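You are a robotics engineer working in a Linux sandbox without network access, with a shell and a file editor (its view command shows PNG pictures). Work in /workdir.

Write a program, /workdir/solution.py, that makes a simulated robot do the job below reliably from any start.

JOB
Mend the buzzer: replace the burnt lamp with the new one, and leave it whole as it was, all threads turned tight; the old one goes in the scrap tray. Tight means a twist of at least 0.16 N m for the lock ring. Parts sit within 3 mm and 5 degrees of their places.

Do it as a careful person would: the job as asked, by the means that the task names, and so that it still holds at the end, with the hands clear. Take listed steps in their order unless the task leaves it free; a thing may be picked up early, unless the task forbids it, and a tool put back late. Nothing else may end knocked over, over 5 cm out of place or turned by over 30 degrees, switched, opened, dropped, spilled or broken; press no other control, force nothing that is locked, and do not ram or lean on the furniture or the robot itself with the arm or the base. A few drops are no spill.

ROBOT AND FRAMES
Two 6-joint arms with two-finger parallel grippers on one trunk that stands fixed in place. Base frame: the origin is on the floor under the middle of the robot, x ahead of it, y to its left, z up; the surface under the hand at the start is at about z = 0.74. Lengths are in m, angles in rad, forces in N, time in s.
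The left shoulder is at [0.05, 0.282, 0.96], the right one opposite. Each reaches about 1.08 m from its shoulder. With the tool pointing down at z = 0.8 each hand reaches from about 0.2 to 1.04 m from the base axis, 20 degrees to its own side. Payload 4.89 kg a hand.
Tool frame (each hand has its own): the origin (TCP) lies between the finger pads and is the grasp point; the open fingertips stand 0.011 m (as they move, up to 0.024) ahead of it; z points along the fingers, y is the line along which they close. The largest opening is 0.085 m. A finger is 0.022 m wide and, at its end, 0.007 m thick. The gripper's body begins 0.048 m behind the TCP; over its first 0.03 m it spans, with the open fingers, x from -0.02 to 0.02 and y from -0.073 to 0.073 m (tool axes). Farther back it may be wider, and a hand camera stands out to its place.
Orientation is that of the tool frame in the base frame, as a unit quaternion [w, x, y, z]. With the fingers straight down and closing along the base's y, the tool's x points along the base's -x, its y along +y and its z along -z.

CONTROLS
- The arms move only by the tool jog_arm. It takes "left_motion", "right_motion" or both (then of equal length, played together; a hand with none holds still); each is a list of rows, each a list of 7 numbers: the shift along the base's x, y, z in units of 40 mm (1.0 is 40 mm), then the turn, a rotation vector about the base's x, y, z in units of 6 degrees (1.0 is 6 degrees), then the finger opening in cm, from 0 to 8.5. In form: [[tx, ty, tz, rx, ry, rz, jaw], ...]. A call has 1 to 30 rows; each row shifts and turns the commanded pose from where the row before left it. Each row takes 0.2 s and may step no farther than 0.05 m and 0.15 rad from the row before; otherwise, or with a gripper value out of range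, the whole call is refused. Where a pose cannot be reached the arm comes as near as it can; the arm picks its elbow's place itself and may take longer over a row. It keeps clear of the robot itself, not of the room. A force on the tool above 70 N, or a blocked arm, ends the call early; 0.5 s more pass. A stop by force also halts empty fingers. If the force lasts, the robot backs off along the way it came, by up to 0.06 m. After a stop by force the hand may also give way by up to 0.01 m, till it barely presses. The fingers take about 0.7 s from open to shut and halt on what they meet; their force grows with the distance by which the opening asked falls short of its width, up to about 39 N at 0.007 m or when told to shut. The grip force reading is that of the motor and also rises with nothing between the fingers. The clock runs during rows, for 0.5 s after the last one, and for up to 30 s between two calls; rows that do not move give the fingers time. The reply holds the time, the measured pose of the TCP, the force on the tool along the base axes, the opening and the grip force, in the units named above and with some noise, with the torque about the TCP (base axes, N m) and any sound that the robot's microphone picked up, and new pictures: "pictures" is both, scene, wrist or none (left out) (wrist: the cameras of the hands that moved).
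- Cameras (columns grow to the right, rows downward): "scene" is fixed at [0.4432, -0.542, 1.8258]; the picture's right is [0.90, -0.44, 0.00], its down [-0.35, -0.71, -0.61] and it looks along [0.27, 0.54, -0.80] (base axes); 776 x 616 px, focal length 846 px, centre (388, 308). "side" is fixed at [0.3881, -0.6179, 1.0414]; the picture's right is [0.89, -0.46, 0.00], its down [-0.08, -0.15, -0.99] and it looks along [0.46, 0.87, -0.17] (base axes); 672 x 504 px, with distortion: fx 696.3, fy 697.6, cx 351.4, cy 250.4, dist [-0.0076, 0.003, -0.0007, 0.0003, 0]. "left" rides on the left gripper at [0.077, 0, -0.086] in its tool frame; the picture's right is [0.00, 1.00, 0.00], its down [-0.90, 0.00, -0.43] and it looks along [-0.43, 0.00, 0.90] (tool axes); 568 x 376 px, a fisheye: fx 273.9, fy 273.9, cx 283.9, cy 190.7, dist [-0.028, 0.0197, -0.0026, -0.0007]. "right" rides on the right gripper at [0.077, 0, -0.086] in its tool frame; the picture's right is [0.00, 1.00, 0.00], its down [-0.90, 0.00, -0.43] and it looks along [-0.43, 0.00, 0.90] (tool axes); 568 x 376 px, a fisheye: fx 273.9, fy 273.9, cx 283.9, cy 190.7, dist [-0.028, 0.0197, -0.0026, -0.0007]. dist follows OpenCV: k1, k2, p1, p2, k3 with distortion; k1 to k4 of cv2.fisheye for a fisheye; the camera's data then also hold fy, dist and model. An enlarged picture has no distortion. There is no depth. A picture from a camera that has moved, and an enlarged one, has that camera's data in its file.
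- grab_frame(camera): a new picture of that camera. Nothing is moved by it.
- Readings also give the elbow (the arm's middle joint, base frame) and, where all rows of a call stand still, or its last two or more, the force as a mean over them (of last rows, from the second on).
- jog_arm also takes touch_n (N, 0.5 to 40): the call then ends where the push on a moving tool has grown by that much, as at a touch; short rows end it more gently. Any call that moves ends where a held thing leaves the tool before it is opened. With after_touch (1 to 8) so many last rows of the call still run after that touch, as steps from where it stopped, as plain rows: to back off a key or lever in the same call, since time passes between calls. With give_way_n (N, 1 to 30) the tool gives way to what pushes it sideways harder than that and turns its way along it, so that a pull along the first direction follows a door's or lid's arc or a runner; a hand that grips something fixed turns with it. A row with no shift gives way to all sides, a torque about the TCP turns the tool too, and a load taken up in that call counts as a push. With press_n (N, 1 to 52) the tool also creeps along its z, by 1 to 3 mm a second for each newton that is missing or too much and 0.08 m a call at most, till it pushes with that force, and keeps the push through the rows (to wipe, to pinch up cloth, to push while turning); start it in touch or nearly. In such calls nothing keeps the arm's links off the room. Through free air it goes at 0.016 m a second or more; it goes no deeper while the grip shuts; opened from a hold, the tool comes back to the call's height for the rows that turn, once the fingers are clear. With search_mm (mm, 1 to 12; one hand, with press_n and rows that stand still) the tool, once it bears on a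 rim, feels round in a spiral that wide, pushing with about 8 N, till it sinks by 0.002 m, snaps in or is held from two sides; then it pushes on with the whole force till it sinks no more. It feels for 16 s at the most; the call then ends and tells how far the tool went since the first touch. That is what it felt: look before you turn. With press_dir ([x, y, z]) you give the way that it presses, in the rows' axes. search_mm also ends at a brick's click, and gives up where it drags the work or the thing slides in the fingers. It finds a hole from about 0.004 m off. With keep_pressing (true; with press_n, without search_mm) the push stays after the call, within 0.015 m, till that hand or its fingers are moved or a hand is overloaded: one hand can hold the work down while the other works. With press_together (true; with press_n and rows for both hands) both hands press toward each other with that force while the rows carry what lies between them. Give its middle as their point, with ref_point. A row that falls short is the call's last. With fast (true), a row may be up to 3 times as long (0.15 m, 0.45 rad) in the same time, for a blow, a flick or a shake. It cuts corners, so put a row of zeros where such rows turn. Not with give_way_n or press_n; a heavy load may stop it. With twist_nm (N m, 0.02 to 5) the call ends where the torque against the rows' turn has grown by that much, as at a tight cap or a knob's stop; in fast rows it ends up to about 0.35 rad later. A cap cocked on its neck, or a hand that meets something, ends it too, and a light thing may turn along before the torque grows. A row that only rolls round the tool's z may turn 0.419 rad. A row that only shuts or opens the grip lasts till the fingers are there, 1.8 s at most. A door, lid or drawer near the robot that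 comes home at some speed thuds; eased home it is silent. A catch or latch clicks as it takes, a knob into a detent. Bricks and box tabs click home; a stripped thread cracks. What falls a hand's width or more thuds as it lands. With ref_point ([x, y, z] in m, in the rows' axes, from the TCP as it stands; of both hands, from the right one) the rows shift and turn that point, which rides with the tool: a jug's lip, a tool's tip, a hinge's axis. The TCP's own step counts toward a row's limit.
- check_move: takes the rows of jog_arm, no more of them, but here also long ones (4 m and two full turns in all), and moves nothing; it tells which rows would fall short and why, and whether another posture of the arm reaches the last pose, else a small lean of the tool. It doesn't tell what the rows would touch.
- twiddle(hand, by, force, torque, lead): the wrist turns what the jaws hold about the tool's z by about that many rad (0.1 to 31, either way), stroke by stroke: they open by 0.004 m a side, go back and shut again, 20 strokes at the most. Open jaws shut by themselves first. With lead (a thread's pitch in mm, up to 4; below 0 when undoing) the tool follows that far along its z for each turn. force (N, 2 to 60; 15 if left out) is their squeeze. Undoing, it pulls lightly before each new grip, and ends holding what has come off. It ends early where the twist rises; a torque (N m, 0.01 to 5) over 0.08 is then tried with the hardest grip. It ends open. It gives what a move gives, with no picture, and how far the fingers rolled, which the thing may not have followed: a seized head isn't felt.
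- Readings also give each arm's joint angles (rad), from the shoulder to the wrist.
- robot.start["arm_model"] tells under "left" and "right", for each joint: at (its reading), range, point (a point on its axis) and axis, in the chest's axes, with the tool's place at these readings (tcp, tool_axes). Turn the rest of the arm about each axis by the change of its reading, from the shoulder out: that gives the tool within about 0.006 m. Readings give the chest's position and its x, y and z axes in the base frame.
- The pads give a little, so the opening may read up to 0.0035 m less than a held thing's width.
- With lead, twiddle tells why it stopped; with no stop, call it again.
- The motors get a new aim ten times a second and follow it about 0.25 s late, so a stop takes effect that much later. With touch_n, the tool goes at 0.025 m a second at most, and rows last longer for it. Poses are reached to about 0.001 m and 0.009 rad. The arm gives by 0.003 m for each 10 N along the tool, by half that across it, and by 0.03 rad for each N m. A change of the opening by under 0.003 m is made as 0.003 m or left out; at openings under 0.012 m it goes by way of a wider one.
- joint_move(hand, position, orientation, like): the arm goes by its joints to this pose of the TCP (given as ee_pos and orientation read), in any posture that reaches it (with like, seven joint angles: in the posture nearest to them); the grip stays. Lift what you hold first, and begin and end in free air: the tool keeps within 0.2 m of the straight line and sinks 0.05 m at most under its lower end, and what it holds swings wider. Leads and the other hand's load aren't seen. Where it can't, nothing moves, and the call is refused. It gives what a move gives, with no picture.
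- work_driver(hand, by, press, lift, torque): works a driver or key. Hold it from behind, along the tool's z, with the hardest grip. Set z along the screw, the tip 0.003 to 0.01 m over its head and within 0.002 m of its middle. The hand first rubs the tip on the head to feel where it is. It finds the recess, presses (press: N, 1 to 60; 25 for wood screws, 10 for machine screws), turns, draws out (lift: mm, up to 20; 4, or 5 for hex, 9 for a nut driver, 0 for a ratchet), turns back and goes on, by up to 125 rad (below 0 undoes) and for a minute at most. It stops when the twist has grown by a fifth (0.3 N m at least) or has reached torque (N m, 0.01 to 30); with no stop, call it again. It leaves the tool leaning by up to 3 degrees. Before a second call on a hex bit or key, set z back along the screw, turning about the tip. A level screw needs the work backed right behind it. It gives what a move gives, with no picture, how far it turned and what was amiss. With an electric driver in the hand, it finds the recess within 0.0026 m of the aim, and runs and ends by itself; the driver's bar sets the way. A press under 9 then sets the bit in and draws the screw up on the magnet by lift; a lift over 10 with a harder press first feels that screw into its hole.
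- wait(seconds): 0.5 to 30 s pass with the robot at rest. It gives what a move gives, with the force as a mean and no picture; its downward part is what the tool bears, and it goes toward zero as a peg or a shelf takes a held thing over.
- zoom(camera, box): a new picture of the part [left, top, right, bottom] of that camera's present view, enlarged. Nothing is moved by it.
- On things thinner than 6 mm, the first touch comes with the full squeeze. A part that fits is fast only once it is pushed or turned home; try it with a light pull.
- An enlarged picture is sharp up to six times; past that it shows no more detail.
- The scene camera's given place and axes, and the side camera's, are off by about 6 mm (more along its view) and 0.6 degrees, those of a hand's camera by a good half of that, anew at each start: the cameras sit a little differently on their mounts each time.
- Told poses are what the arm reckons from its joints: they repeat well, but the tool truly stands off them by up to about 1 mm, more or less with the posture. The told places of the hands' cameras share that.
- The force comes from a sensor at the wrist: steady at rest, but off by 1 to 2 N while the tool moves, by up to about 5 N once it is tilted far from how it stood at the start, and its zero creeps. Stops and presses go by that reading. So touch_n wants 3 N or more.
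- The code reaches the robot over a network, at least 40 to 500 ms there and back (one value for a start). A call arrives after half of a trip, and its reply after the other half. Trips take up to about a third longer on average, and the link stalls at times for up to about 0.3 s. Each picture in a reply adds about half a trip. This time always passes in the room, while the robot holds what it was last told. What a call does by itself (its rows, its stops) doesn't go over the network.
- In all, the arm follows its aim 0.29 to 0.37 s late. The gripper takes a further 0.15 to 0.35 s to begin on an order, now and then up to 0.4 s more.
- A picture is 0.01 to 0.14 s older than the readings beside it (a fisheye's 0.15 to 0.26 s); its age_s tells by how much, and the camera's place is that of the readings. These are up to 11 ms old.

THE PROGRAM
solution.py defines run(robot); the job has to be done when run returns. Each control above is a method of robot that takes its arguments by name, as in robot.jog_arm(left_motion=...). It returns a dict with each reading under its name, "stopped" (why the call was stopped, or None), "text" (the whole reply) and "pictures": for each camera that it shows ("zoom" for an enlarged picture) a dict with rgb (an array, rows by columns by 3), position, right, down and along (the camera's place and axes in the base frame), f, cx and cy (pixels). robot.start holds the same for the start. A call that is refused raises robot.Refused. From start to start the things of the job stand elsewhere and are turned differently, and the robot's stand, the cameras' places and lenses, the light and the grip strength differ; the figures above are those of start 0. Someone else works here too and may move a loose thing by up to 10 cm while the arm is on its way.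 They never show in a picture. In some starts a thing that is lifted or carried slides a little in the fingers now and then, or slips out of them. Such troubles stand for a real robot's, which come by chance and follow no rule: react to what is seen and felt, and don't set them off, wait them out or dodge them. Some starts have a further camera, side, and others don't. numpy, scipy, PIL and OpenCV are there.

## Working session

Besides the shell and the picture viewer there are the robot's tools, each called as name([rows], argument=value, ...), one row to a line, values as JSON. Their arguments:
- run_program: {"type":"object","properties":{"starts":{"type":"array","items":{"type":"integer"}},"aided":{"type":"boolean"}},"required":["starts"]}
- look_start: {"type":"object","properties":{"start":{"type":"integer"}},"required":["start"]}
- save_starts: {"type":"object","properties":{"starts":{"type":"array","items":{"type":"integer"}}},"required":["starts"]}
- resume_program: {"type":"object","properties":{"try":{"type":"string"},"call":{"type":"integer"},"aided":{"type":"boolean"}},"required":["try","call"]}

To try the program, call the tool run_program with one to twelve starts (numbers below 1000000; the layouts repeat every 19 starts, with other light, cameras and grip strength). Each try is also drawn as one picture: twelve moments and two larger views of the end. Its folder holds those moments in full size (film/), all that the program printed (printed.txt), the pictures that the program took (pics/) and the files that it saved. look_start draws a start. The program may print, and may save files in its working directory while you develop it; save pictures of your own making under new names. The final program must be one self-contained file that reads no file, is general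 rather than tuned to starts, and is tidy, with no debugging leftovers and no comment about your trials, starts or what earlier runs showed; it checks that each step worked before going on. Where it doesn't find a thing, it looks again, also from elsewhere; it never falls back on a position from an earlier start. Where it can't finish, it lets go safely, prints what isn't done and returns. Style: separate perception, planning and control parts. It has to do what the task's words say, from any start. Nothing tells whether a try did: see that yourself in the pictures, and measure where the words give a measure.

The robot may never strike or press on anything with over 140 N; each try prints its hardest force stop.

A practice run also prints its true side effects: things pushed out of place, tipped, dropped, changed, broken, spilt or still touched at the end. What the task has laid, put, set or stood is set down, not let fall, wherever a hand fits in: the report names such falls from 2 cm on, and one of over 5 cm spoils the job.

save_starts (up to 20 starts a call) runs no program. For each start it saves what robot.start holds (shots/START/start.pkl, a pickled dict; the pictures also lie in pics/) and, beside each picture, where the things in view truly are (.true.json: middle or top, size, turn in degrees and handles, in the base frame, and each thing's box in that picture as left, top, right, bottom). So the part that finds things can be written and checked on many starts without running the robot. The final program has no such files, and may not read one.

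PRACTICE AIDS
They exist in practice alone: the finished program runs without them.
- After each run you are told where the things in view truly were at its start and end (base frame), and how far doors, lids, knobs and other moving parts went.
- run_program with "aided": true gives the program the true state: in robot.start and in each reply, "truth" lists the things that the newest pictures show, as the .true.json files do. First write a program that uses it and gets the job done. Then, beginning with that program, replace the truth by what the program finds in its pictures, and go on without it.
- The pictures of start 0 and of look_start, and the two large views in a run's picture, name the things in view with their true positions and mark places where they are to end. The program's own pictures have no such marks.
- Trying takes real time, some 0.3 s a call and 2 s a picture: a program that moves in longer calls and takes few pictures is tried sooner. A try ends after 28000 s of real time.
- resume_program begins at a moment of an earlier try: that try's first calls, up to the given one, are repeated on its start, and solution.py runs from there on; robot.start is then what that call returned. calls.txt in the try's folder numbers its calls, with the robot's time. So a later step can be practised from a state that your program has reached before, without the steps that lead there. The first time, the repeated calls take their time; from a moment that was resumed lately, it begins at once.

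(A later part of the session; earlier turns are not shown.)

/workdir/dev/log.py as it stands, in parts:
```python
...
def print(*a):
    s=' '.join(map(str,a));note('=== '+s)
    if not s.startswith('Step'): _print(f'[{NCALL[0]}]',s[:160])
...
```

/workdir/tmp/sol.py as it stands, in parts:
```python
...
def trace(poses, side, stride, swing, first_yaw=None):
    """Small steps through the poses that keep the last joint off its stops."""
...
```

```bash
cd /workdir && cat src/e_job.py
```

```text
# =============================================================================
# The job
# =============================================================================

SURE, PLAIN = 0.3, 0.38     # the agreements from which a part counts as seen, and as seen beyond doubt
TOUCH = 4.0


class Workplace:
    """Both arms, what is known of the table, and getting about over it."""

    def __init__(self, robot):
        self.link = Link(robot)
        self.left, self.right = self.arms = Arm(self.link, "left"), Arm(self.link, "right")
        self.scene = Scene()

    def other(self, arm):
        return self.left if arm is self.right else self.right

    def nearest_first(self, place):
        return sorted(self.arms, key=lambda arm: length(place - shoulder(arm.side)))

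    def try_travel(self, arm, goal, then=()):
        """Go to the goal if there is a way, and the poses that follow are in reach too."""
        boxes = self.scene.obstacles() + self.other(arm).boxes()
        poses = route(arm.pose, goal, arm.side, arm.opening, arm.load, boxes, self.scene.table)
        if poses is None or not arm.can_reach(poses + list(then)):
            return False
        arm.move(*poses)
        return True

    def travel(self, arm, goal):
        if not self.try_travel(arm, goal):
            raise Setback(f"the {arm.name} hand has no way to where it is needed")

    def go_home(self, arm):
        goal = home(arm.side, self.scene.table)
        if length(arm.pose.p - goal.p) > 0.02:
            self.travel(arm, goal)

    def make_room(self, arm):
        self.go_home(self.other(arm))


class Eyes:
    """Moves the hands' cameras about and keeps the scene up to date."""

    CALIBRATION_VIEWS = ((0, 0, 0.26), (-75, 0, 0.21), (75, 0, 0.21), (130, 0, 0.24), (75, -30, 0.22), (-10, -25, 0.24))

    def __init__(self, place):
        self.place, self.scene = place, place.scene
        self.calibrated = False
        self.surveys = 0

    def screens(self, arm, but=None):
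        """What may hide something from this arm's camera."""
        boxes = arm.boxes(camera=False) + self.place.other(arm).boxes() + self.scene.shapes(but)
        return boxes + [holder.load.part.box(holder.load.lie.moved(holder.pose))
                        for holder in self.place.arms if holder.load and holder.load.part is not but]

    def close_up(self, arm, target, radius, subject=None):
        return arm.close_up(target, radius, self.screens(arm, subject))

    def look_round(self, target, radius, subject=None, count=2, arms=None):
        """Close-ups of a place from different sides; gives (arm, views)."""
        for arm in arms or self.place.nearest_first(target):
            self.place.make_room(arm)
            arm.set_jaw(FULL_OPENING)
            views = []
            for pose in viewpoints(arm.lens.mount, arm.side, target, self.scene.obstacles(subject), self.scene.table):
                eye = pose.world(arm.lens.mount.p)
                fresh = all(angle_between(eye - target, view.pose.p - target) > 25 * DEG for view in views)
                if fresh and len(views) < count and self.place.try_travel(arm, pose):
                    views.append(self.close_up(arm, target, radius, subject))
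            if views:
                return arm, views
        return None, []

    # ---- the whole table ----

    def take_stock(self):
        """Find the things on the table, and every part whose place is not known."""
        if not self.calibrated:
            self.survey()
            self.calibrate()
        chart = self.survey()
        if self.scene.tray is None:
            raise Setback("the scrap tray is not to be seen")
        self.find_base()
        strays = chart.find_strays(self.scene.obstacles())
        for part in PARTS:
            if part not in self.scene.fitted and part not in self.scene.lies:
                self.search(part, strays)

    def doubt(self):
        """Forget all that may have been seen wrongly."""
        self.calibrated = False
        for part, lie in list(self.scene.lies.items()):
            self.scene.note_lost(part, lie.middle)

    def survey(self):
        """Look down on the table from four places, which differ from one survey to the next."""
        ahead, aside = ((0, 0), (0.02, 0.03), (-0.04, 0.08), (0.03, -0.04))[self.surveys % 4]
        self.surveys += 1
        views = []
        for x in (0.58, 0.80):
            for arm in sorted(self.place.arms, key=lambda arm: arm.side * arm.pose.p[1]):
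                arm.set_jaw(FULL_OPENING)
                station = np.array([x + ahead, arm.side * (0.2 + aside), self.scene.table + 0.31])
                self.place.travel(arm, Pose(station, DOWN))
            for arm in self.place.arms:
                hands = arm.boxes(camera=False) + self.place.other(arm).boxes()
                views.append(arm.picture([box.padded(0.004) for box in hands]))
        chart = Chart(views, self.scene.table)
        self.scene.base = lay_out(chart, self.scene)
        if self.scene.base is None:
            raise Setback("the buzzer is not to be seen")
        return chart

    def calibrate(self):
        """Work out how each camera sits and tints, and the table's height, from the base and its screws."""
        heights = []
        for arm in self.place.arms:
            self.place.make_room(arm)
            sightings, rough = [], self.scene.base
            for yaw, pitch, distance in self.CALIBRATION_VIEWS:
                pose = viewpoint(arm.lens.mount, rough.p, -arm.side * yaw * DEG, pitch * DEG, distance)
                if self.place.try_travel(arm, pose):
                    view = self.close_up(arm, rough.p, 0.1)
                    sightings.append((view, find_screws(view, rough, 0.03)))
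            if sum(len(screws) > 2 for _, screws in sightings) < 4:
                raise Setback("the base's screws are not to be seen")
            base, correction, misfit = fit_base(sightings, rough, arm.lens.correction, calibrate=True)
            if misfit > 4:
                raise Setback("the pictures of the base do not agree")
            arm.lens.correction, self.scene.base = correction, base
            arm.lens.gains = arm.lens.gains * colour_gains([view for view, _ in sightings], base)
            heights.append(base.p[2])
        self.scene.table = np.mean(heights) - BASE_SIZE[2]
        self.calibrated = True

    # ---- the base and the tray ----

    def place_base(self, arm, views, doubt):
        sightings = [(view, find_screws(view, self.scene.base, doubt)) for view in views]
        if any(screws for _, screws in sightings):
            base, _, misfit = fit_base(sightings, self.scene.base, arm.lens.correction, calibrate=False)
            if misfit < 6:
                self.scene.base = base
                return
        raise Setback("the buzzer is not where it was")

    def find_base(self, arms=None):
        self.place_base(*self.look_round(self.scene.base.p, 0.1, count=1, arms=arms), doubt=0.03)

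    def check_base(self, arm):
        """Take the base's place anew from where the hand stands."""
        self.place_base(arm, [self.close_up(arm, self.scene.base.p, 0.1)], doubt=0.015)

    def check_tray(self, arm):
        if tray_share(arm.picture(self.screens(arm)), self.scene.tray) < 0.8:
            raise Setback("the scrap tray is not where it was")

    # ---- the parts ----

    def search(self, part, strays):
        """Look at the likely places for a missing part, the nearest first, until it is plainly seen."""
        scene = self.scene
        last = scene.lost.get(part, scene.base.p)
        corners = scene.base.world([(x, y, 0) for x in (0.04, -0.04) for y in (0.05, -0.05)])
        usual = 1.4 * part.radius * max(part.height, 1.4 * part.radius)
        places = ([(stray, 0.03, 0.2 * abs(np.log(area / usual))) for stray, area in strays]
                  + [(spot, 0.05, 0.4) for spot in (scene.base.p + UP * NECK_HEIGHT, *corners)]
                  + [(pose.p, 0.07, 0.4) for pose in (scene.tray, scene.holder and scene.holder.pose) if pose])
        score, lie = 0, None
        for spot, reach, _ in sorted(places, key=lambda place: length((place[0] - last)[:2]) + place[2]):
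            _, views = self.look_round(spot + UP * 0.01, reach + part.radius + 0.01, part)
            if views:
                score, lie = max((score, lie), match_loose(part, views, spot, reach, scene), key=lambda found: found[0])
            if score > PLAIN:
                break
        if score < SURE:
            raise Setback(f"the {part.name} is not to be found")
        if scene.on_seat(part, lie):
            scene.note_fitted(part)
        else:
            scene.note(part, lie)

    def check_fitted(self, arm, part):
        seat = self.scene.seated(part, proud=True)
        score, lie = match_near(part, [self.close_up(arm, seat.middle, 0.045, part)], seat, 0.004)
        if score < SURE or not self.scene.on_seat(part, lie):
            self.scene.note_lost(part, seat.middle)
            raise Setback(f"the {part.name} is not on its seat")

    def check_loose(self, arm, part):
        """Take a loose part's place anew from where the hand stands."""
        believed = self.scene.lies[part]
        view = self.close_up(arm, believed.middle, part.radius + 0.028, part)
        score, lie = match_near(part, [view], believed, 0.01)
        if score < SURE:
            self.scene.note_lost(part, believed.middle)
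            raise Setback(f"the {part.name} is not where it was")
        self.scene.note(part, lie)
        return lie

    def check_held(self, arm):
        """See whether the part has slid in the fingers, and allow for it."""
        part, believed = arm.load.part, arm.load.lie.moved(arm.pose)
        view = self.close_up(arm, believed.middle, part.radius + 0.02, part)
        score, lie = match_held(part, [view], believed, arm.pose)
        if score < SURE:
            raise Setback(f"the {part.name} is not to be seen in the fingers")
        if length(lie.middle - believed.middle) > 0.003 or angle_between(lie.axis, believed.axis) > 5 * DEG:
            arm.load = held(part, lie, arm.pose, arm.load.width)


class Hands:
    """Taking, laying down and holding fast."""

    def __init__(self, place, eyes):
        self.place, self.eyes, self.scene = place, eyes, place.scene

    def take(self, part, arms, for_fitting):
        """Pick a loose part up; gives the arm and its grip."""
        lie = self.scene.lies[part]
        options = [(grip.cost + rank, arm, grip) for rank, arm in enumerate(arms)
                   for grip in grips(part, lie, arm.side, self.scene, for_fitting)[:12]]
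        for _, arm, grip in sorted(options, key=lambda option: option[0]):
            self.place.make_room(arm)
            arm.set_jaw(grip.opening)
            if self.place.try_travel(arm, grip.pose.shifted(UP * HOVER), then=[grip.pose]):
                break
        else:
            self.scene.note_lost(part, lie.middle)
            raise Setback(f"no hand can get at the {part.name}")
        seen = self.eyes.check_loose(arm, part)
        grip = follow(grip, lie, seen)
        arm.move(grip.pose.shifted(UP * HOVER), within=0.001)
        touched = arm.feel(grip.pose.shifted(-UP * 0.004 * grip.floored), TOUCH)
        high = arm.pose.p[2] - grip.pose.p[2]
        if touched and high < 0.003:
            arm.withdraw(UP * 0.001)
        if high > 0.003 or not arm.grip(grip.width):
            self.scene.note_lost(part, seen.middle)
            raise Setback(f"the fingers missed the {part.name}")
        self.pick_up(arm, held(part, seen, arm.pose, grip.width), 0.015)
        return arm, grip

    def pick_up(self, arm, load, rise):
        self.scene.forget(load.part)
        arm.load = load
        arm.withdraw(UP * rise)

    def take_for_fitting(self, part, arms):
        """Take a part, laying it down and gripping anew until it is held the right way up."""
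        for _ in range(4):
            arm, grip = self.take(part, arms, for_fitting=True)
            if grip.stage == 0:
                return arm
            self.lay_down(arm, table_placings(arm.load, arm.side, self.scene, arm.pose.p, grip.stage))
        raise Setback(f"the {part.name} could not be turned the right way up")

    def park(self, arm):
        self.lay_down(arm, table_placings(arm.load, arm.side, self.scene, arm.pose.p))

    def lay_down(self, arm, poses, last_look=None):
        """Set the held part down at the first of the poses that turns out to be free."""
        for pose in islice(poses, 12):
            if not self.place.try_travel(arm, pose.shifted(UP * CARRY_HEIGHT), then=[pose]):
                continue
            if last_look:
                last_look(arm)
            if arm.feel(pose.shifted(-UP * 0.012), TOUCH) and arm.pose.p[2] < pose.p[2] + 0.009:
                break
            arm.withdraw(UP * 0.01)
        else:
            raise Setback(f"there is no place to lay the {arm.load.part.name}")
        part, lie = arm.load.part, settled(arm.load, arm.pose, self.scene)
        arm.release(arm.load.released)
        self.scene.note(part, lie)
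        arm.withdraw(UP * HOVER)
        self.eyes.check_loose(arm, part)

    @staticmethod
    def lower(arm, pose):
        """Lower a part until it rests at the pose, pushing a little where a chamfer has to guide it."""
        if not arm.feel(pose.shifted(-UP * 0.005), TOUCH):
            return False
        for _ in range(3):
            height = arm.pose.p[2]
            if height < pose.p[2] + 0.003:
                return True
            arm.feel(pose.shifted(-UP * 0.005), 10)
            if arm.pose.p[2] > height - 0.0005:
                break
        return arm.pose.p[2] < pose.p[2] + 0.003

    def brace(self, arm, at_neck, force):
        """Hold the base down."""
        pose = brace_pose(self.scene.base, arm.side, at_neck)
        arm.set_jaw(0.0)
        self.place.travel(arm, pose.shifted(UP * 0.015 - pose.R[:, 2] * 0.07))
        hindered = arm.feel(pose.shifted(UP * 0.008), 6)
        if hindered or not arm.feel(pose.shifted(-UP * 0.005), 5) or arm.pose.p[2] > pose.p[2] + 0.004:
            raise Setback("the bracing hand did not come to rest on the base")
        arm.press_down(force, keep_pressing=True)

    @staticmethod
    def back_out(arm):
        arm.withdraw(UP * 0.015 - arm.pose.R[:, 2] * 0.06)

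    def free(self, arm):
        """Open the fingers, first lowering whatever is between them until it rests, and come away."""
        if arm.load:
            self.scene.note_lost(arm.load.part, arm.pose.p)
            arm.load = None
        if arm.is_gripping:
            arm.feel(arm.pose.shifted(UP * (self.scene.table - arm.pose.p[2])), TOUCH)
            arm.release(arm.opening + 0.012)
        if arm.pose.p[2] < self.scene.table + 0.12:
            self.back_out(arm)

    def let_go(self):
        """Come away from the work, and lay down whatever is held."""
        for arm in sorted(self.place.arms, key=lambda arm: not arm.is_gripping):
            if arm.load:
                arm.withdraw(UP * 0.005)
            else:
                self.free(arm)
        for arm in self.place.arms:
            if arm.load:
                try:
                    self.place.make_room(arm)
                    self.park(arm)
                finally:
                    self.free(arm)


class Repair:
    """The steps of the job. What has been done is read from the scene, so each can be tried again."""

    STROKE = 135 * DEG
    RING_GRIP = 0.009       # height of the fingertips over the base's top while they turn the ring
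    RING_OPENING = 0.074
    TIGHT = 0.4             # N m, safely over the 0.16 that is asked for

    def __init__(self, robot):
        self.place = Workplace(robot)
        self.scene = self.place.scene
        self.eyes = Eyes(self.place)
        self.hands = Hands(self.place, self.eyes)
        self.lamp_is_home = self.ring_is_tight = self.checked = False

    def steps_left(self):
        fitted, old = self.scene.fitted, self.scene.lies.get(OLD_LAMP)
        opening = not self.lamp_is_home
        steps = [(self.scene.fallen_on_base(), "clear the buzzer of a fallen part", self.clear_base),
                 (opening and RING in fitted, "take the lock ring off", self.take_off_ring),
                 (opening and DOME in fitted, "take the dome off", self.take_off_dome),
                 (not (old and self.scene.in_tray(old.middle)), "put the burnt lamp in the tray", self.scrap_lamp),
                 (NEW_LAMP not in fitted, "put the new lamp in", self.insert_lamp),
                 (opening, "press the new lamp home", self.press_lamp_home),
                 (opening or DOME not in fitted, "put the dome on", self.put_on_dome),
                 (opening or RING not in fitted, "put the lock ring on", self.put_on_ring),
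                 (not self.ring_is_tight, "turn the lock ring tight", self.screw_ring_down),
                 (not self.checked, "check the work and clear the hands", self.check_work)]
        return [(name, step) for needed, name, step in steps if needed]

    def stand_over_neck(self, arm, opening, yaw=0.0):
        """Bring the open hand over the buzzer and take its place anew."""
        self.place.make_room(arm)
        arm.set_jaw(opening)
        self.place.travel(arm, upright_pose(self.scene.base, 0.075, opening, yaw))
        self.eyes.check_base(arm)
        arm.move(upright_pose(self.scene.base, 0.075, opening, yaw), within=0.001)

    # ---- the ring ----

    def stroke_ends(self, arm):
        """The yaws between which a hand turns with its camera away from the other, clockwise end first."""
        return sorted([0.0, -arm.side * self.STROKE])

    def ring_pose(self, yaw):
        return upright_pose(self.scene.base, self.RING_GRIP, RING.width, yaw)

    def reach_for_ring(self, arm):
        """Brace the base with the other hand and bring the open fingers down beside the ring."""
        self.stand_over_neck(arm, self.RING_OPENING)
        self.hands.brace(self.place.other(arm), at_neck=False, force=20)
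        if arm.feel(self.ring_pose(0.0), 5):
            raise Setback("the fingers met something beside the lock ring")

    def grip_ring(self, arm, yaw, opening):
        arm.set_jaw(self.RING_OPENING)
        arm.move(self.ring_pose(yaw), within=0.001)
        if not arm.grip(RING.width, opening):
            self.scene.note_lost(RING, self.scene.base.p)
            raise Setback("the lock ring is not on the neck")

    def take_off_ring(self):
        arm = self.place.right
        self.ring_is_tight = False
        self.reach_for_ring(arm)
        for stroke in range(16):
            self.grip_ring(arm, self.stroke_ends(arm)[0], 0.0)
            arm.screw(self.STROKE, 0.3 if stroke else 0.1)
            gripped = arm.pose
            if not arm.feel(gripped.shifted(UP * 0.007), TOUCH):
                break
        else:
            raise Setback("the lock ring does not come off")
        self.scene.forget(RING)
        arm.load = held(RING, self.scene.seated(RING, proud=True), gripped, RING.width)
        self.hands.back_out(self.place.other(arm))
        self.place.make_room(arm)
        self.hands.park(arm)

    def put_on_ring(self):
        self.set_on_neck(self.hands.take_for_fitting(RING, [self.place.right, self.place.left]))

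    def screw_ring_down(self):
        arm = self.place.right
        self.reach_for_ring(arm)
        last, first = self.stroke_ends(arm)
        for _ in range(14):
            self.grip_ring(arm, first, RING.width - 0.004)
            if arm.screw(last - first, 0.14, twist_nm=0.1) and self.takes_torque(arm):
                break
        else:
            self.refit_ring("the lock ring does not take the thread")
        arm.set_jaw(self.RING_OPENING)
        self.hands.back_out(self.place.other(arm))
        if self.ring_height(arm) > RING.seat + RING.height + 0.002:
            self.refit_ring("the lock ring is tight before it is down")
        self.ring_is_tight = True

    def takes_torque(self, arm):
        """Turn the ring on by small steps in a firm grip; tells whether it came to bear the tight torque."""
        arm.set_jaw(self.RING_OPENING)
        idle = arm.twist
        self.grip_ring(arm, -arm.side * 90 * DEG, 0.0)
        for _ in range(60):
            arm.screw(-0.8 * DEG, 0.4 * DEG)
            if arm.twist - idle > self.TIGHT:
                print(f"The lock ring bears a twist of {arm.twist - idle:.2f} N m.")
                return True
        return False

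    def ring_height(self, arm):
        """Feel how high the ring's top stands over the base's top."""
        opening, top = DOME.width + 0.006, RING.seat + RING.height
        arm.move(self.ring_pose(0.0), upright_pose(self.scene.base, top + 0.012, opening), within=0.001)
        arm.set_jaw(opening)
        arm.feel(upright_pose(self.scene.base, top - 0.004, opening), TOUCH)
        height = arm.pose.p[2] - fingertip(opening) - self.scene.base.p[2]
        arm.withdraw(UP * HOVER)
        return height

    def refit_ring(self, reason):
        self.hands.let_go()
        self.take_off_ring()
        raise Setback(reason)

    # ---- the dome ----

    def take_off_dome(self):
        arm, lie = self.place.right, self.scene.seated(DOME)
        self.stand_over_neck(arm, DOME.width + 2 * DOME.gap)
        height = DOME.seat + DOME.height / 2 + DOME.holds[0].height - DOME.depth
        if arm.feel(upright_pose(self.scene.base, height, DOME.width), TOUCH) or not arm.grip(DOME.width):
            self.scene.note_lost(DOME, lie.middle)
            raise Setback("the fingers missed the dome")
        self.hands.pick_up(arm, held(DOME, self.scene.seated(DOME), arm.pose, DOME.width), 0.015)
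        self.hands.park(arm)

    def put_on_dome(self):
        self.set_on_neck(self.hands.take_for_fitting(DOME, [self.place.right, self.place.left]))

    # ---- the lamps ----

    def scrap_lamp(self):
        arms = self.place.nearest_first(self.scene.tray.p)
        if OLD_LAMP in self.scene.fitted:
            arm = self.pull_lamp(arms[0])
        else:
            arm, _ = self.hands.take(OLD_LAMP, arms, for_fitting=False)
        self.hands.lay_down(arm, tray_placings(arm.load, arm.side, self.scene), last_look=self.eyes.check_tray)

    def pull_lamp(self, arm):
        """Draw the burnt lamp out of its socket while the other hand holds the base down."""
        bracer = self.place.other(arm)
        self.stand_over_neck(arm, OLD_LAMP.width + 2 * OLD_LAMP.gap)
        self.eyes.check_fitted(arm, OLD_LAMP)
        lie = self.scene.seated(OLD_LAMP)
        pose = pulling_pose(lie, brace_pose(self.scene.base, bracer.side, True).R[:, 2])
        self.place.travel(arm, pose.shifted(-pose.R[:, 2] * 0.11))
        self.hands.brace(bracer, at_neck=True, force=45)
        if arm.feel(pose, 6) or not arm.grip(OLD_LAMP.width):
            raise Setback("the fingers missed the burnt lamp")
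        load = held(OLD_LAMP, lie, arm.pose, OLD_LAMP.width)
        idle = arm.push
        arm.feel(arm.pose.shifted(UP * 0.026), 40)
        if arm.pose.p[2] < pose.p[2] + 0.014 or arm.push < idle - 8:
            arm.feel(pose, 40)
            raise Setback("the burnt lamp does not come out")
        self.scene.forget(OLD_LAMP)
        arm.load = load
        self.hands.back_out(bracer)
        self.place.make_room(arm)
        return arm

    def insert_lamp(self):
        self.lamp_is_home, self.place.link.heard = False, ""
        arms = self.place.nearest_first(self.scene.lies[NEW_LAMP].middle)
        self.eyes.find_base(arms)
        self.set_on_neck(self.hands.take_for_fitting(NEW_LAMP, arms))

    def press_lamp_home(self):
        arm, top = self.place.right, NEW_LAMP.seat + NEW_LAMP.height
        self.stand_over_neck(arm, NEW_LAMP.width + 2 * NEW_LAMP.gap)
        self.eyes.check_fitted(arm, NEW_LAMP)
        arm.set_jaw(0.0)
        pose = upright_pose(self.scene.base, top, 0.0)
        if not arm.feel(pose.shifted(-UP * 0.003), TOUCH) or arm.pose.p[2] > pose.p[2] + 0.005:
            raise Setback("the new lamp is not in its socket")
        touched, upright = arm.pose, arm.slack_place
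        for force in (14, 22, 30, 38, 46, 46):
            arm.press_down(force, aside=(upright - arm.slack_place) * [1, 1, 0])   # a slanting push would cock it
            if "snap" in self.place.link.heard:
                break
        else:
            arm.withdraw(UP * 0.006)
            arm.feel(touched.shifted(-UP * 0.005), TOUCH)
            if arm.pose.p[2] > touched.p[2] - NEW_LAMP.proud:
                raise Setback("the new lamp does not go home")
        arm.withdraw(UP * 0.04)
        self.lamp_is_home = True

    # ---- for all parts ----

    def clear_base(self):
        part = self.scene.fallen_on_base()[0]
        arm, _ = self.hands.take(part, self.place.nearest_first(self.scene.lies[part].middle), for_fitting=False)
        self.hands.park(arm)

    def set_on_neck(self, arm):
        """Lower the held part onto its place and let go of it there."""
        scene, part = self.scene, arm.load.part

        def resting_pose():
            return fitting_pose(arm.load, scene.seated(part, proud=True), arm.side)

        rise = UP * (scene.summit() + TRAVEL_MARGIN + 0.003 - scene.base.p[2] - part.seat - part.proud)
        self.place.travel(arm, resting_pose().shifted(rise))
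        if part is not NEW_LAMP:
            self.eyes.check_base(arm)
        for aside in (0 * X, 0 * X, Y, -Y, X, -X):
            self.eyes.check_held(arm)
            pose = resting_pose().shifted(aside * 0.0025)
            arm.move(pose.shifted(rise), within=0.001)
            if self.hands.lower(arm, pose):
                break
            arm.withdraw(pose.p + rise - arm.pose.p)
        else:
            raise Setback(f"the {part.name} does not go down onto its place")
        arm.release(arm.load.released)
        scene.note_fitted(part)
        self.hands.back_out(arm)
        if part is DOME:
            self.eyes.check_fitted(arm, part)

    def check_work(self):
        arm = self.place.right
        self.stand_over_neck(arm, FULL_OPENING)
        self.eyes.check_fitted(arm, DOME)
        arm, views = self.eyes.look_round(self.scene.lies[OLD_LAMP].middle, 0.04, OLD_LAMP, count=1)
        self.eyes.check_tray(arm)
        self.eyes.check_loose(arm, OLD_LAMP)
        for arm in self.place.arms:
            self.place.go_home(arm)
        self.checked = True


MOST_SETBACKS = 12


def run(robot):
    repair, setbacks = Repair(robot), []
    while len(setbacks) < MOST_SETBACKS:
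        try:
            repair.hands.let_go()
            repair.eyes.take_stock()
            while steps := repair.steps_left():
                name, step = steps[0]
                print(f"Step: {name}")
                step()
            print("The buzzer is mended.")
            return
        except Setback as setback:
            print(f"Setback: {setback}")
            if isinstance(setback, Slip):
                repair.scene.note_lost(setback.part, setback.place)
            elif str(setback) in setbacks:
                repair.eyes.doubt()
            setbacks.append(str(setback))
    with suppress(Setback):
        repair.hands.let_go()
    for arm in repair.place.arms:
        with suppress(Setback):
            repair.place.go_home(arm)
    print("Not done: " + "; ".join(name for name, _ in repair.steps_left()))
```

```bash
cd /workdir && grep -n "Setback\|=== " runs/038_start1031/trace.txt | head -60; python3 - <<'E'
import re
L=open('runs/038_start1031/trace.txt').read().split('\n')
idx=[i for i,l in enumerate(L) if 'missed the red dome' in l]
print(idx)
for l in L[idx[0]-22:idx[0]+3]: print(l[:260])
print('.....')
for l in L[idx[1]-16:idx[1]+3]: print(l[:260])
E
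```

```text
55:=== Step: take the lock ring off
118:=== Step: take the dome off
134:=== Step: put the burnt lamp in the tray
165:=== Step: put the new lamp in
166:=== AWK new lamp ['holderedge']
182:=== AWK -> [0.679, -0.249, 0.754] 123
203:=== Step: put the new lamp in
240:=== Step: press the new lamp home
251:=== Step: put the dome on
252:=== AWK red dome ['baseedge']
267:=== AWK -> [0.651, -0.09, 0.762] 96
287:=== Step: put the dome on
295:=== Setback: the fingers missed the red dome
318:=== Step: put the dome on
326:=== Setback: the fingers missed the red dome
403:=== Step: put the dome on
412:=== Setback: the fingers missed the red dome
484:=== Step: put the dome on
493:=== Setback: the fingers missed the red dome
570:=== Step: put the dome on
579:=== Setback: the fingers missed the red dome
705:=== Step: put the dome on
714:=== Setback: the fingers missed the red dome
786:=== Step: put the dome on
795:=== Setback: the fingers missed the red dome
800:=== Not done: put the burnt lamp in the tray; put the dome on; put the lock ring on; turn the lock ring tight; check the work and clear the hands
[294, 325, 411, 492, 578, 713, 794]
297 t=614.7 g/take_stock/survey/travel/try_travel/move R p=[0.8293, -0.1606, 1.05] yaw=-0 lean=0 F=[0.0, -1.0, -0.3] Tz=0.02 w=0.0851 g=0.1
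299 t=618.0 g/take_stock/survey/travel/try_travel/move L p=[0.8299, 0.1601, 1.0503] yaw=0 lean=0 F=[-0.7, 0.6, -0.7] Tz=0.01 w=0.0851 g=0.0
300 g/take_stock/survey/picture pic#49
301 g/take_stock/survey/picture pic#50
303 t=623.2 g/take_stock/find_base/look_round/make_room/go_home/travel/try_travel/move L p=[0.5506, 0.36, 1.0208] yaw=0 lean=0 F=[-0.1, -0.2, -0.5] Tz=0.01 w=0.0851 g=0.1
305 t=626.5 g/take_stock/find_base/look_round/try_travel/move R p=[0.719, -0.0486, 0.9043] yaw=-0 lean=0 F=[0.0, -1.1, 0.1] Tz=0.02 w=0.0851 g=0.0
306 g/take_stock/find_base/look_round/close_up/close_up pic#51
    fit_base [4] [ 0.7349 -0.0505  0.7786] yaw=-0.1 misfit=0.15 err=[-0.1 -0.5]
    strays [(0.65, -0.092, 2250), (0.774, 0.595, 62), (0.86, 0.597, 712), (1.034, 0.597, 325)]
308 t=629.7 g/take_stock/search/look_round/try_travel/move R p=[0.6602, -0.0907, 0.8749] yaw=0 lean=0 F=[-0.1, -0.4, -0.1] Tz=0.03 w=0.0851 g=0.0
309 g/take_stock/search/look_round/close_up/close_up pic#52
311 t=634.9 g/take_stock/search/look_round/try_travel/move R p=[0.643, -0.0849, 0.8742] yaw=120 lean=0 F=[0.1, -1.0, 0.2] Tz=0.02 w=0.0851 g=0.0
312 g/take_stock/search/look_round/close_up/close_up pic#53
    match_loose red dome pics[52, 53] q=0.77 at [ 0.6509 -0.0908  0.7624] tilt=96 head=89 err=[-0.1 -0.8  0.4] truetilt=96 (1.5s)
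=== Step: put the dome on
313 t=647.3 g/put_on_dome/take_for_fitting/take/set_jaw R p=[0.643, -0.0848, 0.8742] yaw=120 lean=0 F=[0.4, -1.0, 0.0] Tz=0.02 w=0.0673 g=0.1
315 t=652.6 g/put_on_dome/take_for_fitting/take/try_travel/move R p=[0.6522, -0.0911, 0.8231] yaw=-1 lean=0 F=[0.4, -0.7, 0.1] Tz=0.0 w=0.0673 g=0.1
316 g/put_on_dome/take_for_fitting/take/check_loose/close_up/close_up pic#54
    match_near red dome pics[54] q=0.85 at [ 0.651  -0.0907  0.7626] tilt=96 head=89 vs believed [0.  0.1 0.2] 0.1deg err=[-0.  -0.7  0.6] truetilt=96 (0.4s)
317 t=654.5 g/put_on_dome/take_for_fitting/take/move R p=[0.6511, -0.0915, 0.8214] yaw=-1 lean=0 F=[0.2, -0.5, 0.2] Tz=0.0 w=0.0673 g=0.1
318 t=660.5 g/put_on_dome/take_for_fitting/take/feel R p=[0.6506, -0.0917, 0.7715] yaw=-1 lean=0 F=[0.2, -0.4, 0.5] Tz=0.02 w=0.0673 g=0.0
319 t=662.9 g/put_on_dome/take_for_fitting/take/grip/set_jaw R p=[0.6506, -0.0917, 0.7717] yaw=-1 lean=0 F=[0.3, -0.6, 0.4] Tz=0.03 w=0.0403 g=32.1 >> red dome[0.651, -0.093, 0.762]y7.0t96
=== Setback: the fingers missed the red dome
320 t=664.0 let_go/free/feel R p=[0.6507, -0.0917, 0.7717] yaw=-1 lean=0 F=[0.3, -0.2, 1.3] Tz=0.03 w=0.0403 g=32.0 STOP[stopped in row 3 (right hand): the force on the tool changed by as much as was asked; the ]
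321 t=665.8 let_go/free/release/set_jaw R p=[0.6506, -0.0917, 0.7717] yaw=-1 lean=0 F=[0.4, -0.4, 0.5] Tz=0.03 w=0.0528 g=0.0 >> red dome[0.653, -0.094, 0.762]y2.0t96
.....
340 take_stock/find_base/look_round/close_up/close_up pic#59
    fit_base [4] [ 0.735  -0.0506  0.7786] yaw=-0.1 misfit=0.11 err=[-0.  -0.6]
    strays [(0.652, -0.095, 2031), (0.888, 0.597, 1031), (1.006, 0.597, 225)]
342 t=694.7 take_stock/search/look_round/try_travel/move R p=[0.6627, -0.0941, 0.8752] yaw=0 lean=0 F=[0.4, -0.4, 0.0] Tz=0.03 w=0.0847 g=0.1
343 take_stock/search/look_round/close_up/close_up pic#60
345 t=699.9 take_stock/search/look_round/try_travel/move R p=[0.6454, -0.0871, 0.8752] yaw=120 lean=0 F=[0.4, -0.9, -0.1] Tz=0.01 w=0.0847 g=0.1
346 take_stock/search/look_round/close_up/close_up pic#61
    match_loose red dome pics[60, 61] q=0.79 at [ 0.6526 -0.0941  0.7617] tilt=96 head=86 err=[-0.4 -0.1 -0.3] truetilt=96 (1.5s)
=== Step: put the dome on
347 t=711.5 g/put_on_dome/take_for_fitting/take/set_jaw R p=[0.6454, -0.0871, 0.8751] yaw=120 lean=0 F=[0.5, -0.6, -0.1] Tz=0.02 w=0.068 g=0.1
349 t=716.8 g/put_on_dome/take_for_fitting/take/try_travel/move R p=[0.6526, -0.096, 0.8218] yaw=-4 lean=0 F=[0.0, -0.8, 0.4] Tz=0.04 w=0.068 g=0.1
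350 g/put_on_dome/take_for_fitting/take/check_loose/close_up/close_up pic#62
    match_near red dome pics[62] q=0.85 at [ 0.6528 -0.0939  0.7619] tilt=96 head=86 vs believed [0.2 0.2 0.2] 0.1deg err=[-0.2  0.1 -0.1] truetilt=96 (0.5s)
351 t=718.8 g/put_on_dome/take_for_fitting/take/move R p=[0.6523, -0.0951, 0.8208] yaw=-4 lean=0 F=[0.2, -0.9, 0.4] Tz=0.04 w=0.068 g=0.0
352 t=724.7 g/put_on_dome/take_for_fitting/take/feel R p=[0.6525, -0.0942, 0.7708] yaw=-4 lean=0 F=[-0.4, -0.7, 0.5] Tz=0.03 w=0.068 g=0.0
353 t=727.1 g/put_on_dome/take_for_fitting/take/grip/set_jaw R p=[0.6525, -0.0942, 0.771] yaw=-4 lean=0 F=[-0.2, -0.7, 0.1] Tz=0.04 w=0.041 g=31.0 >> red dome[0.652, -0.095, 0.762]y0.0t94
=== Setback: the fingers missed the red dome
354 t=728.3 let_go/free/feel R p=[0.6525, -0.0941, 0.771] yaw=-4 lean=0 F=[0.1, -0.4, 0.6] Tz=0.04 w=0.041 g=31.4 STOP[stopped in row 3 (right hand): the force on the tool changed by as much as was asked; the ] >> red dome[0.653, -0.095, 0.762]y0.0t94
355 t=729.9 let_go/free/release/set_jaw R p=[0.6525, -0.0942, 0.771] yaw=-4 lean=0 F=[-0.2, -0.8, 0.0] Tz=0.04 w=0.0536 g=0.1 >> red dome[0.653, -0.096, 0.762]y1.0t96
```

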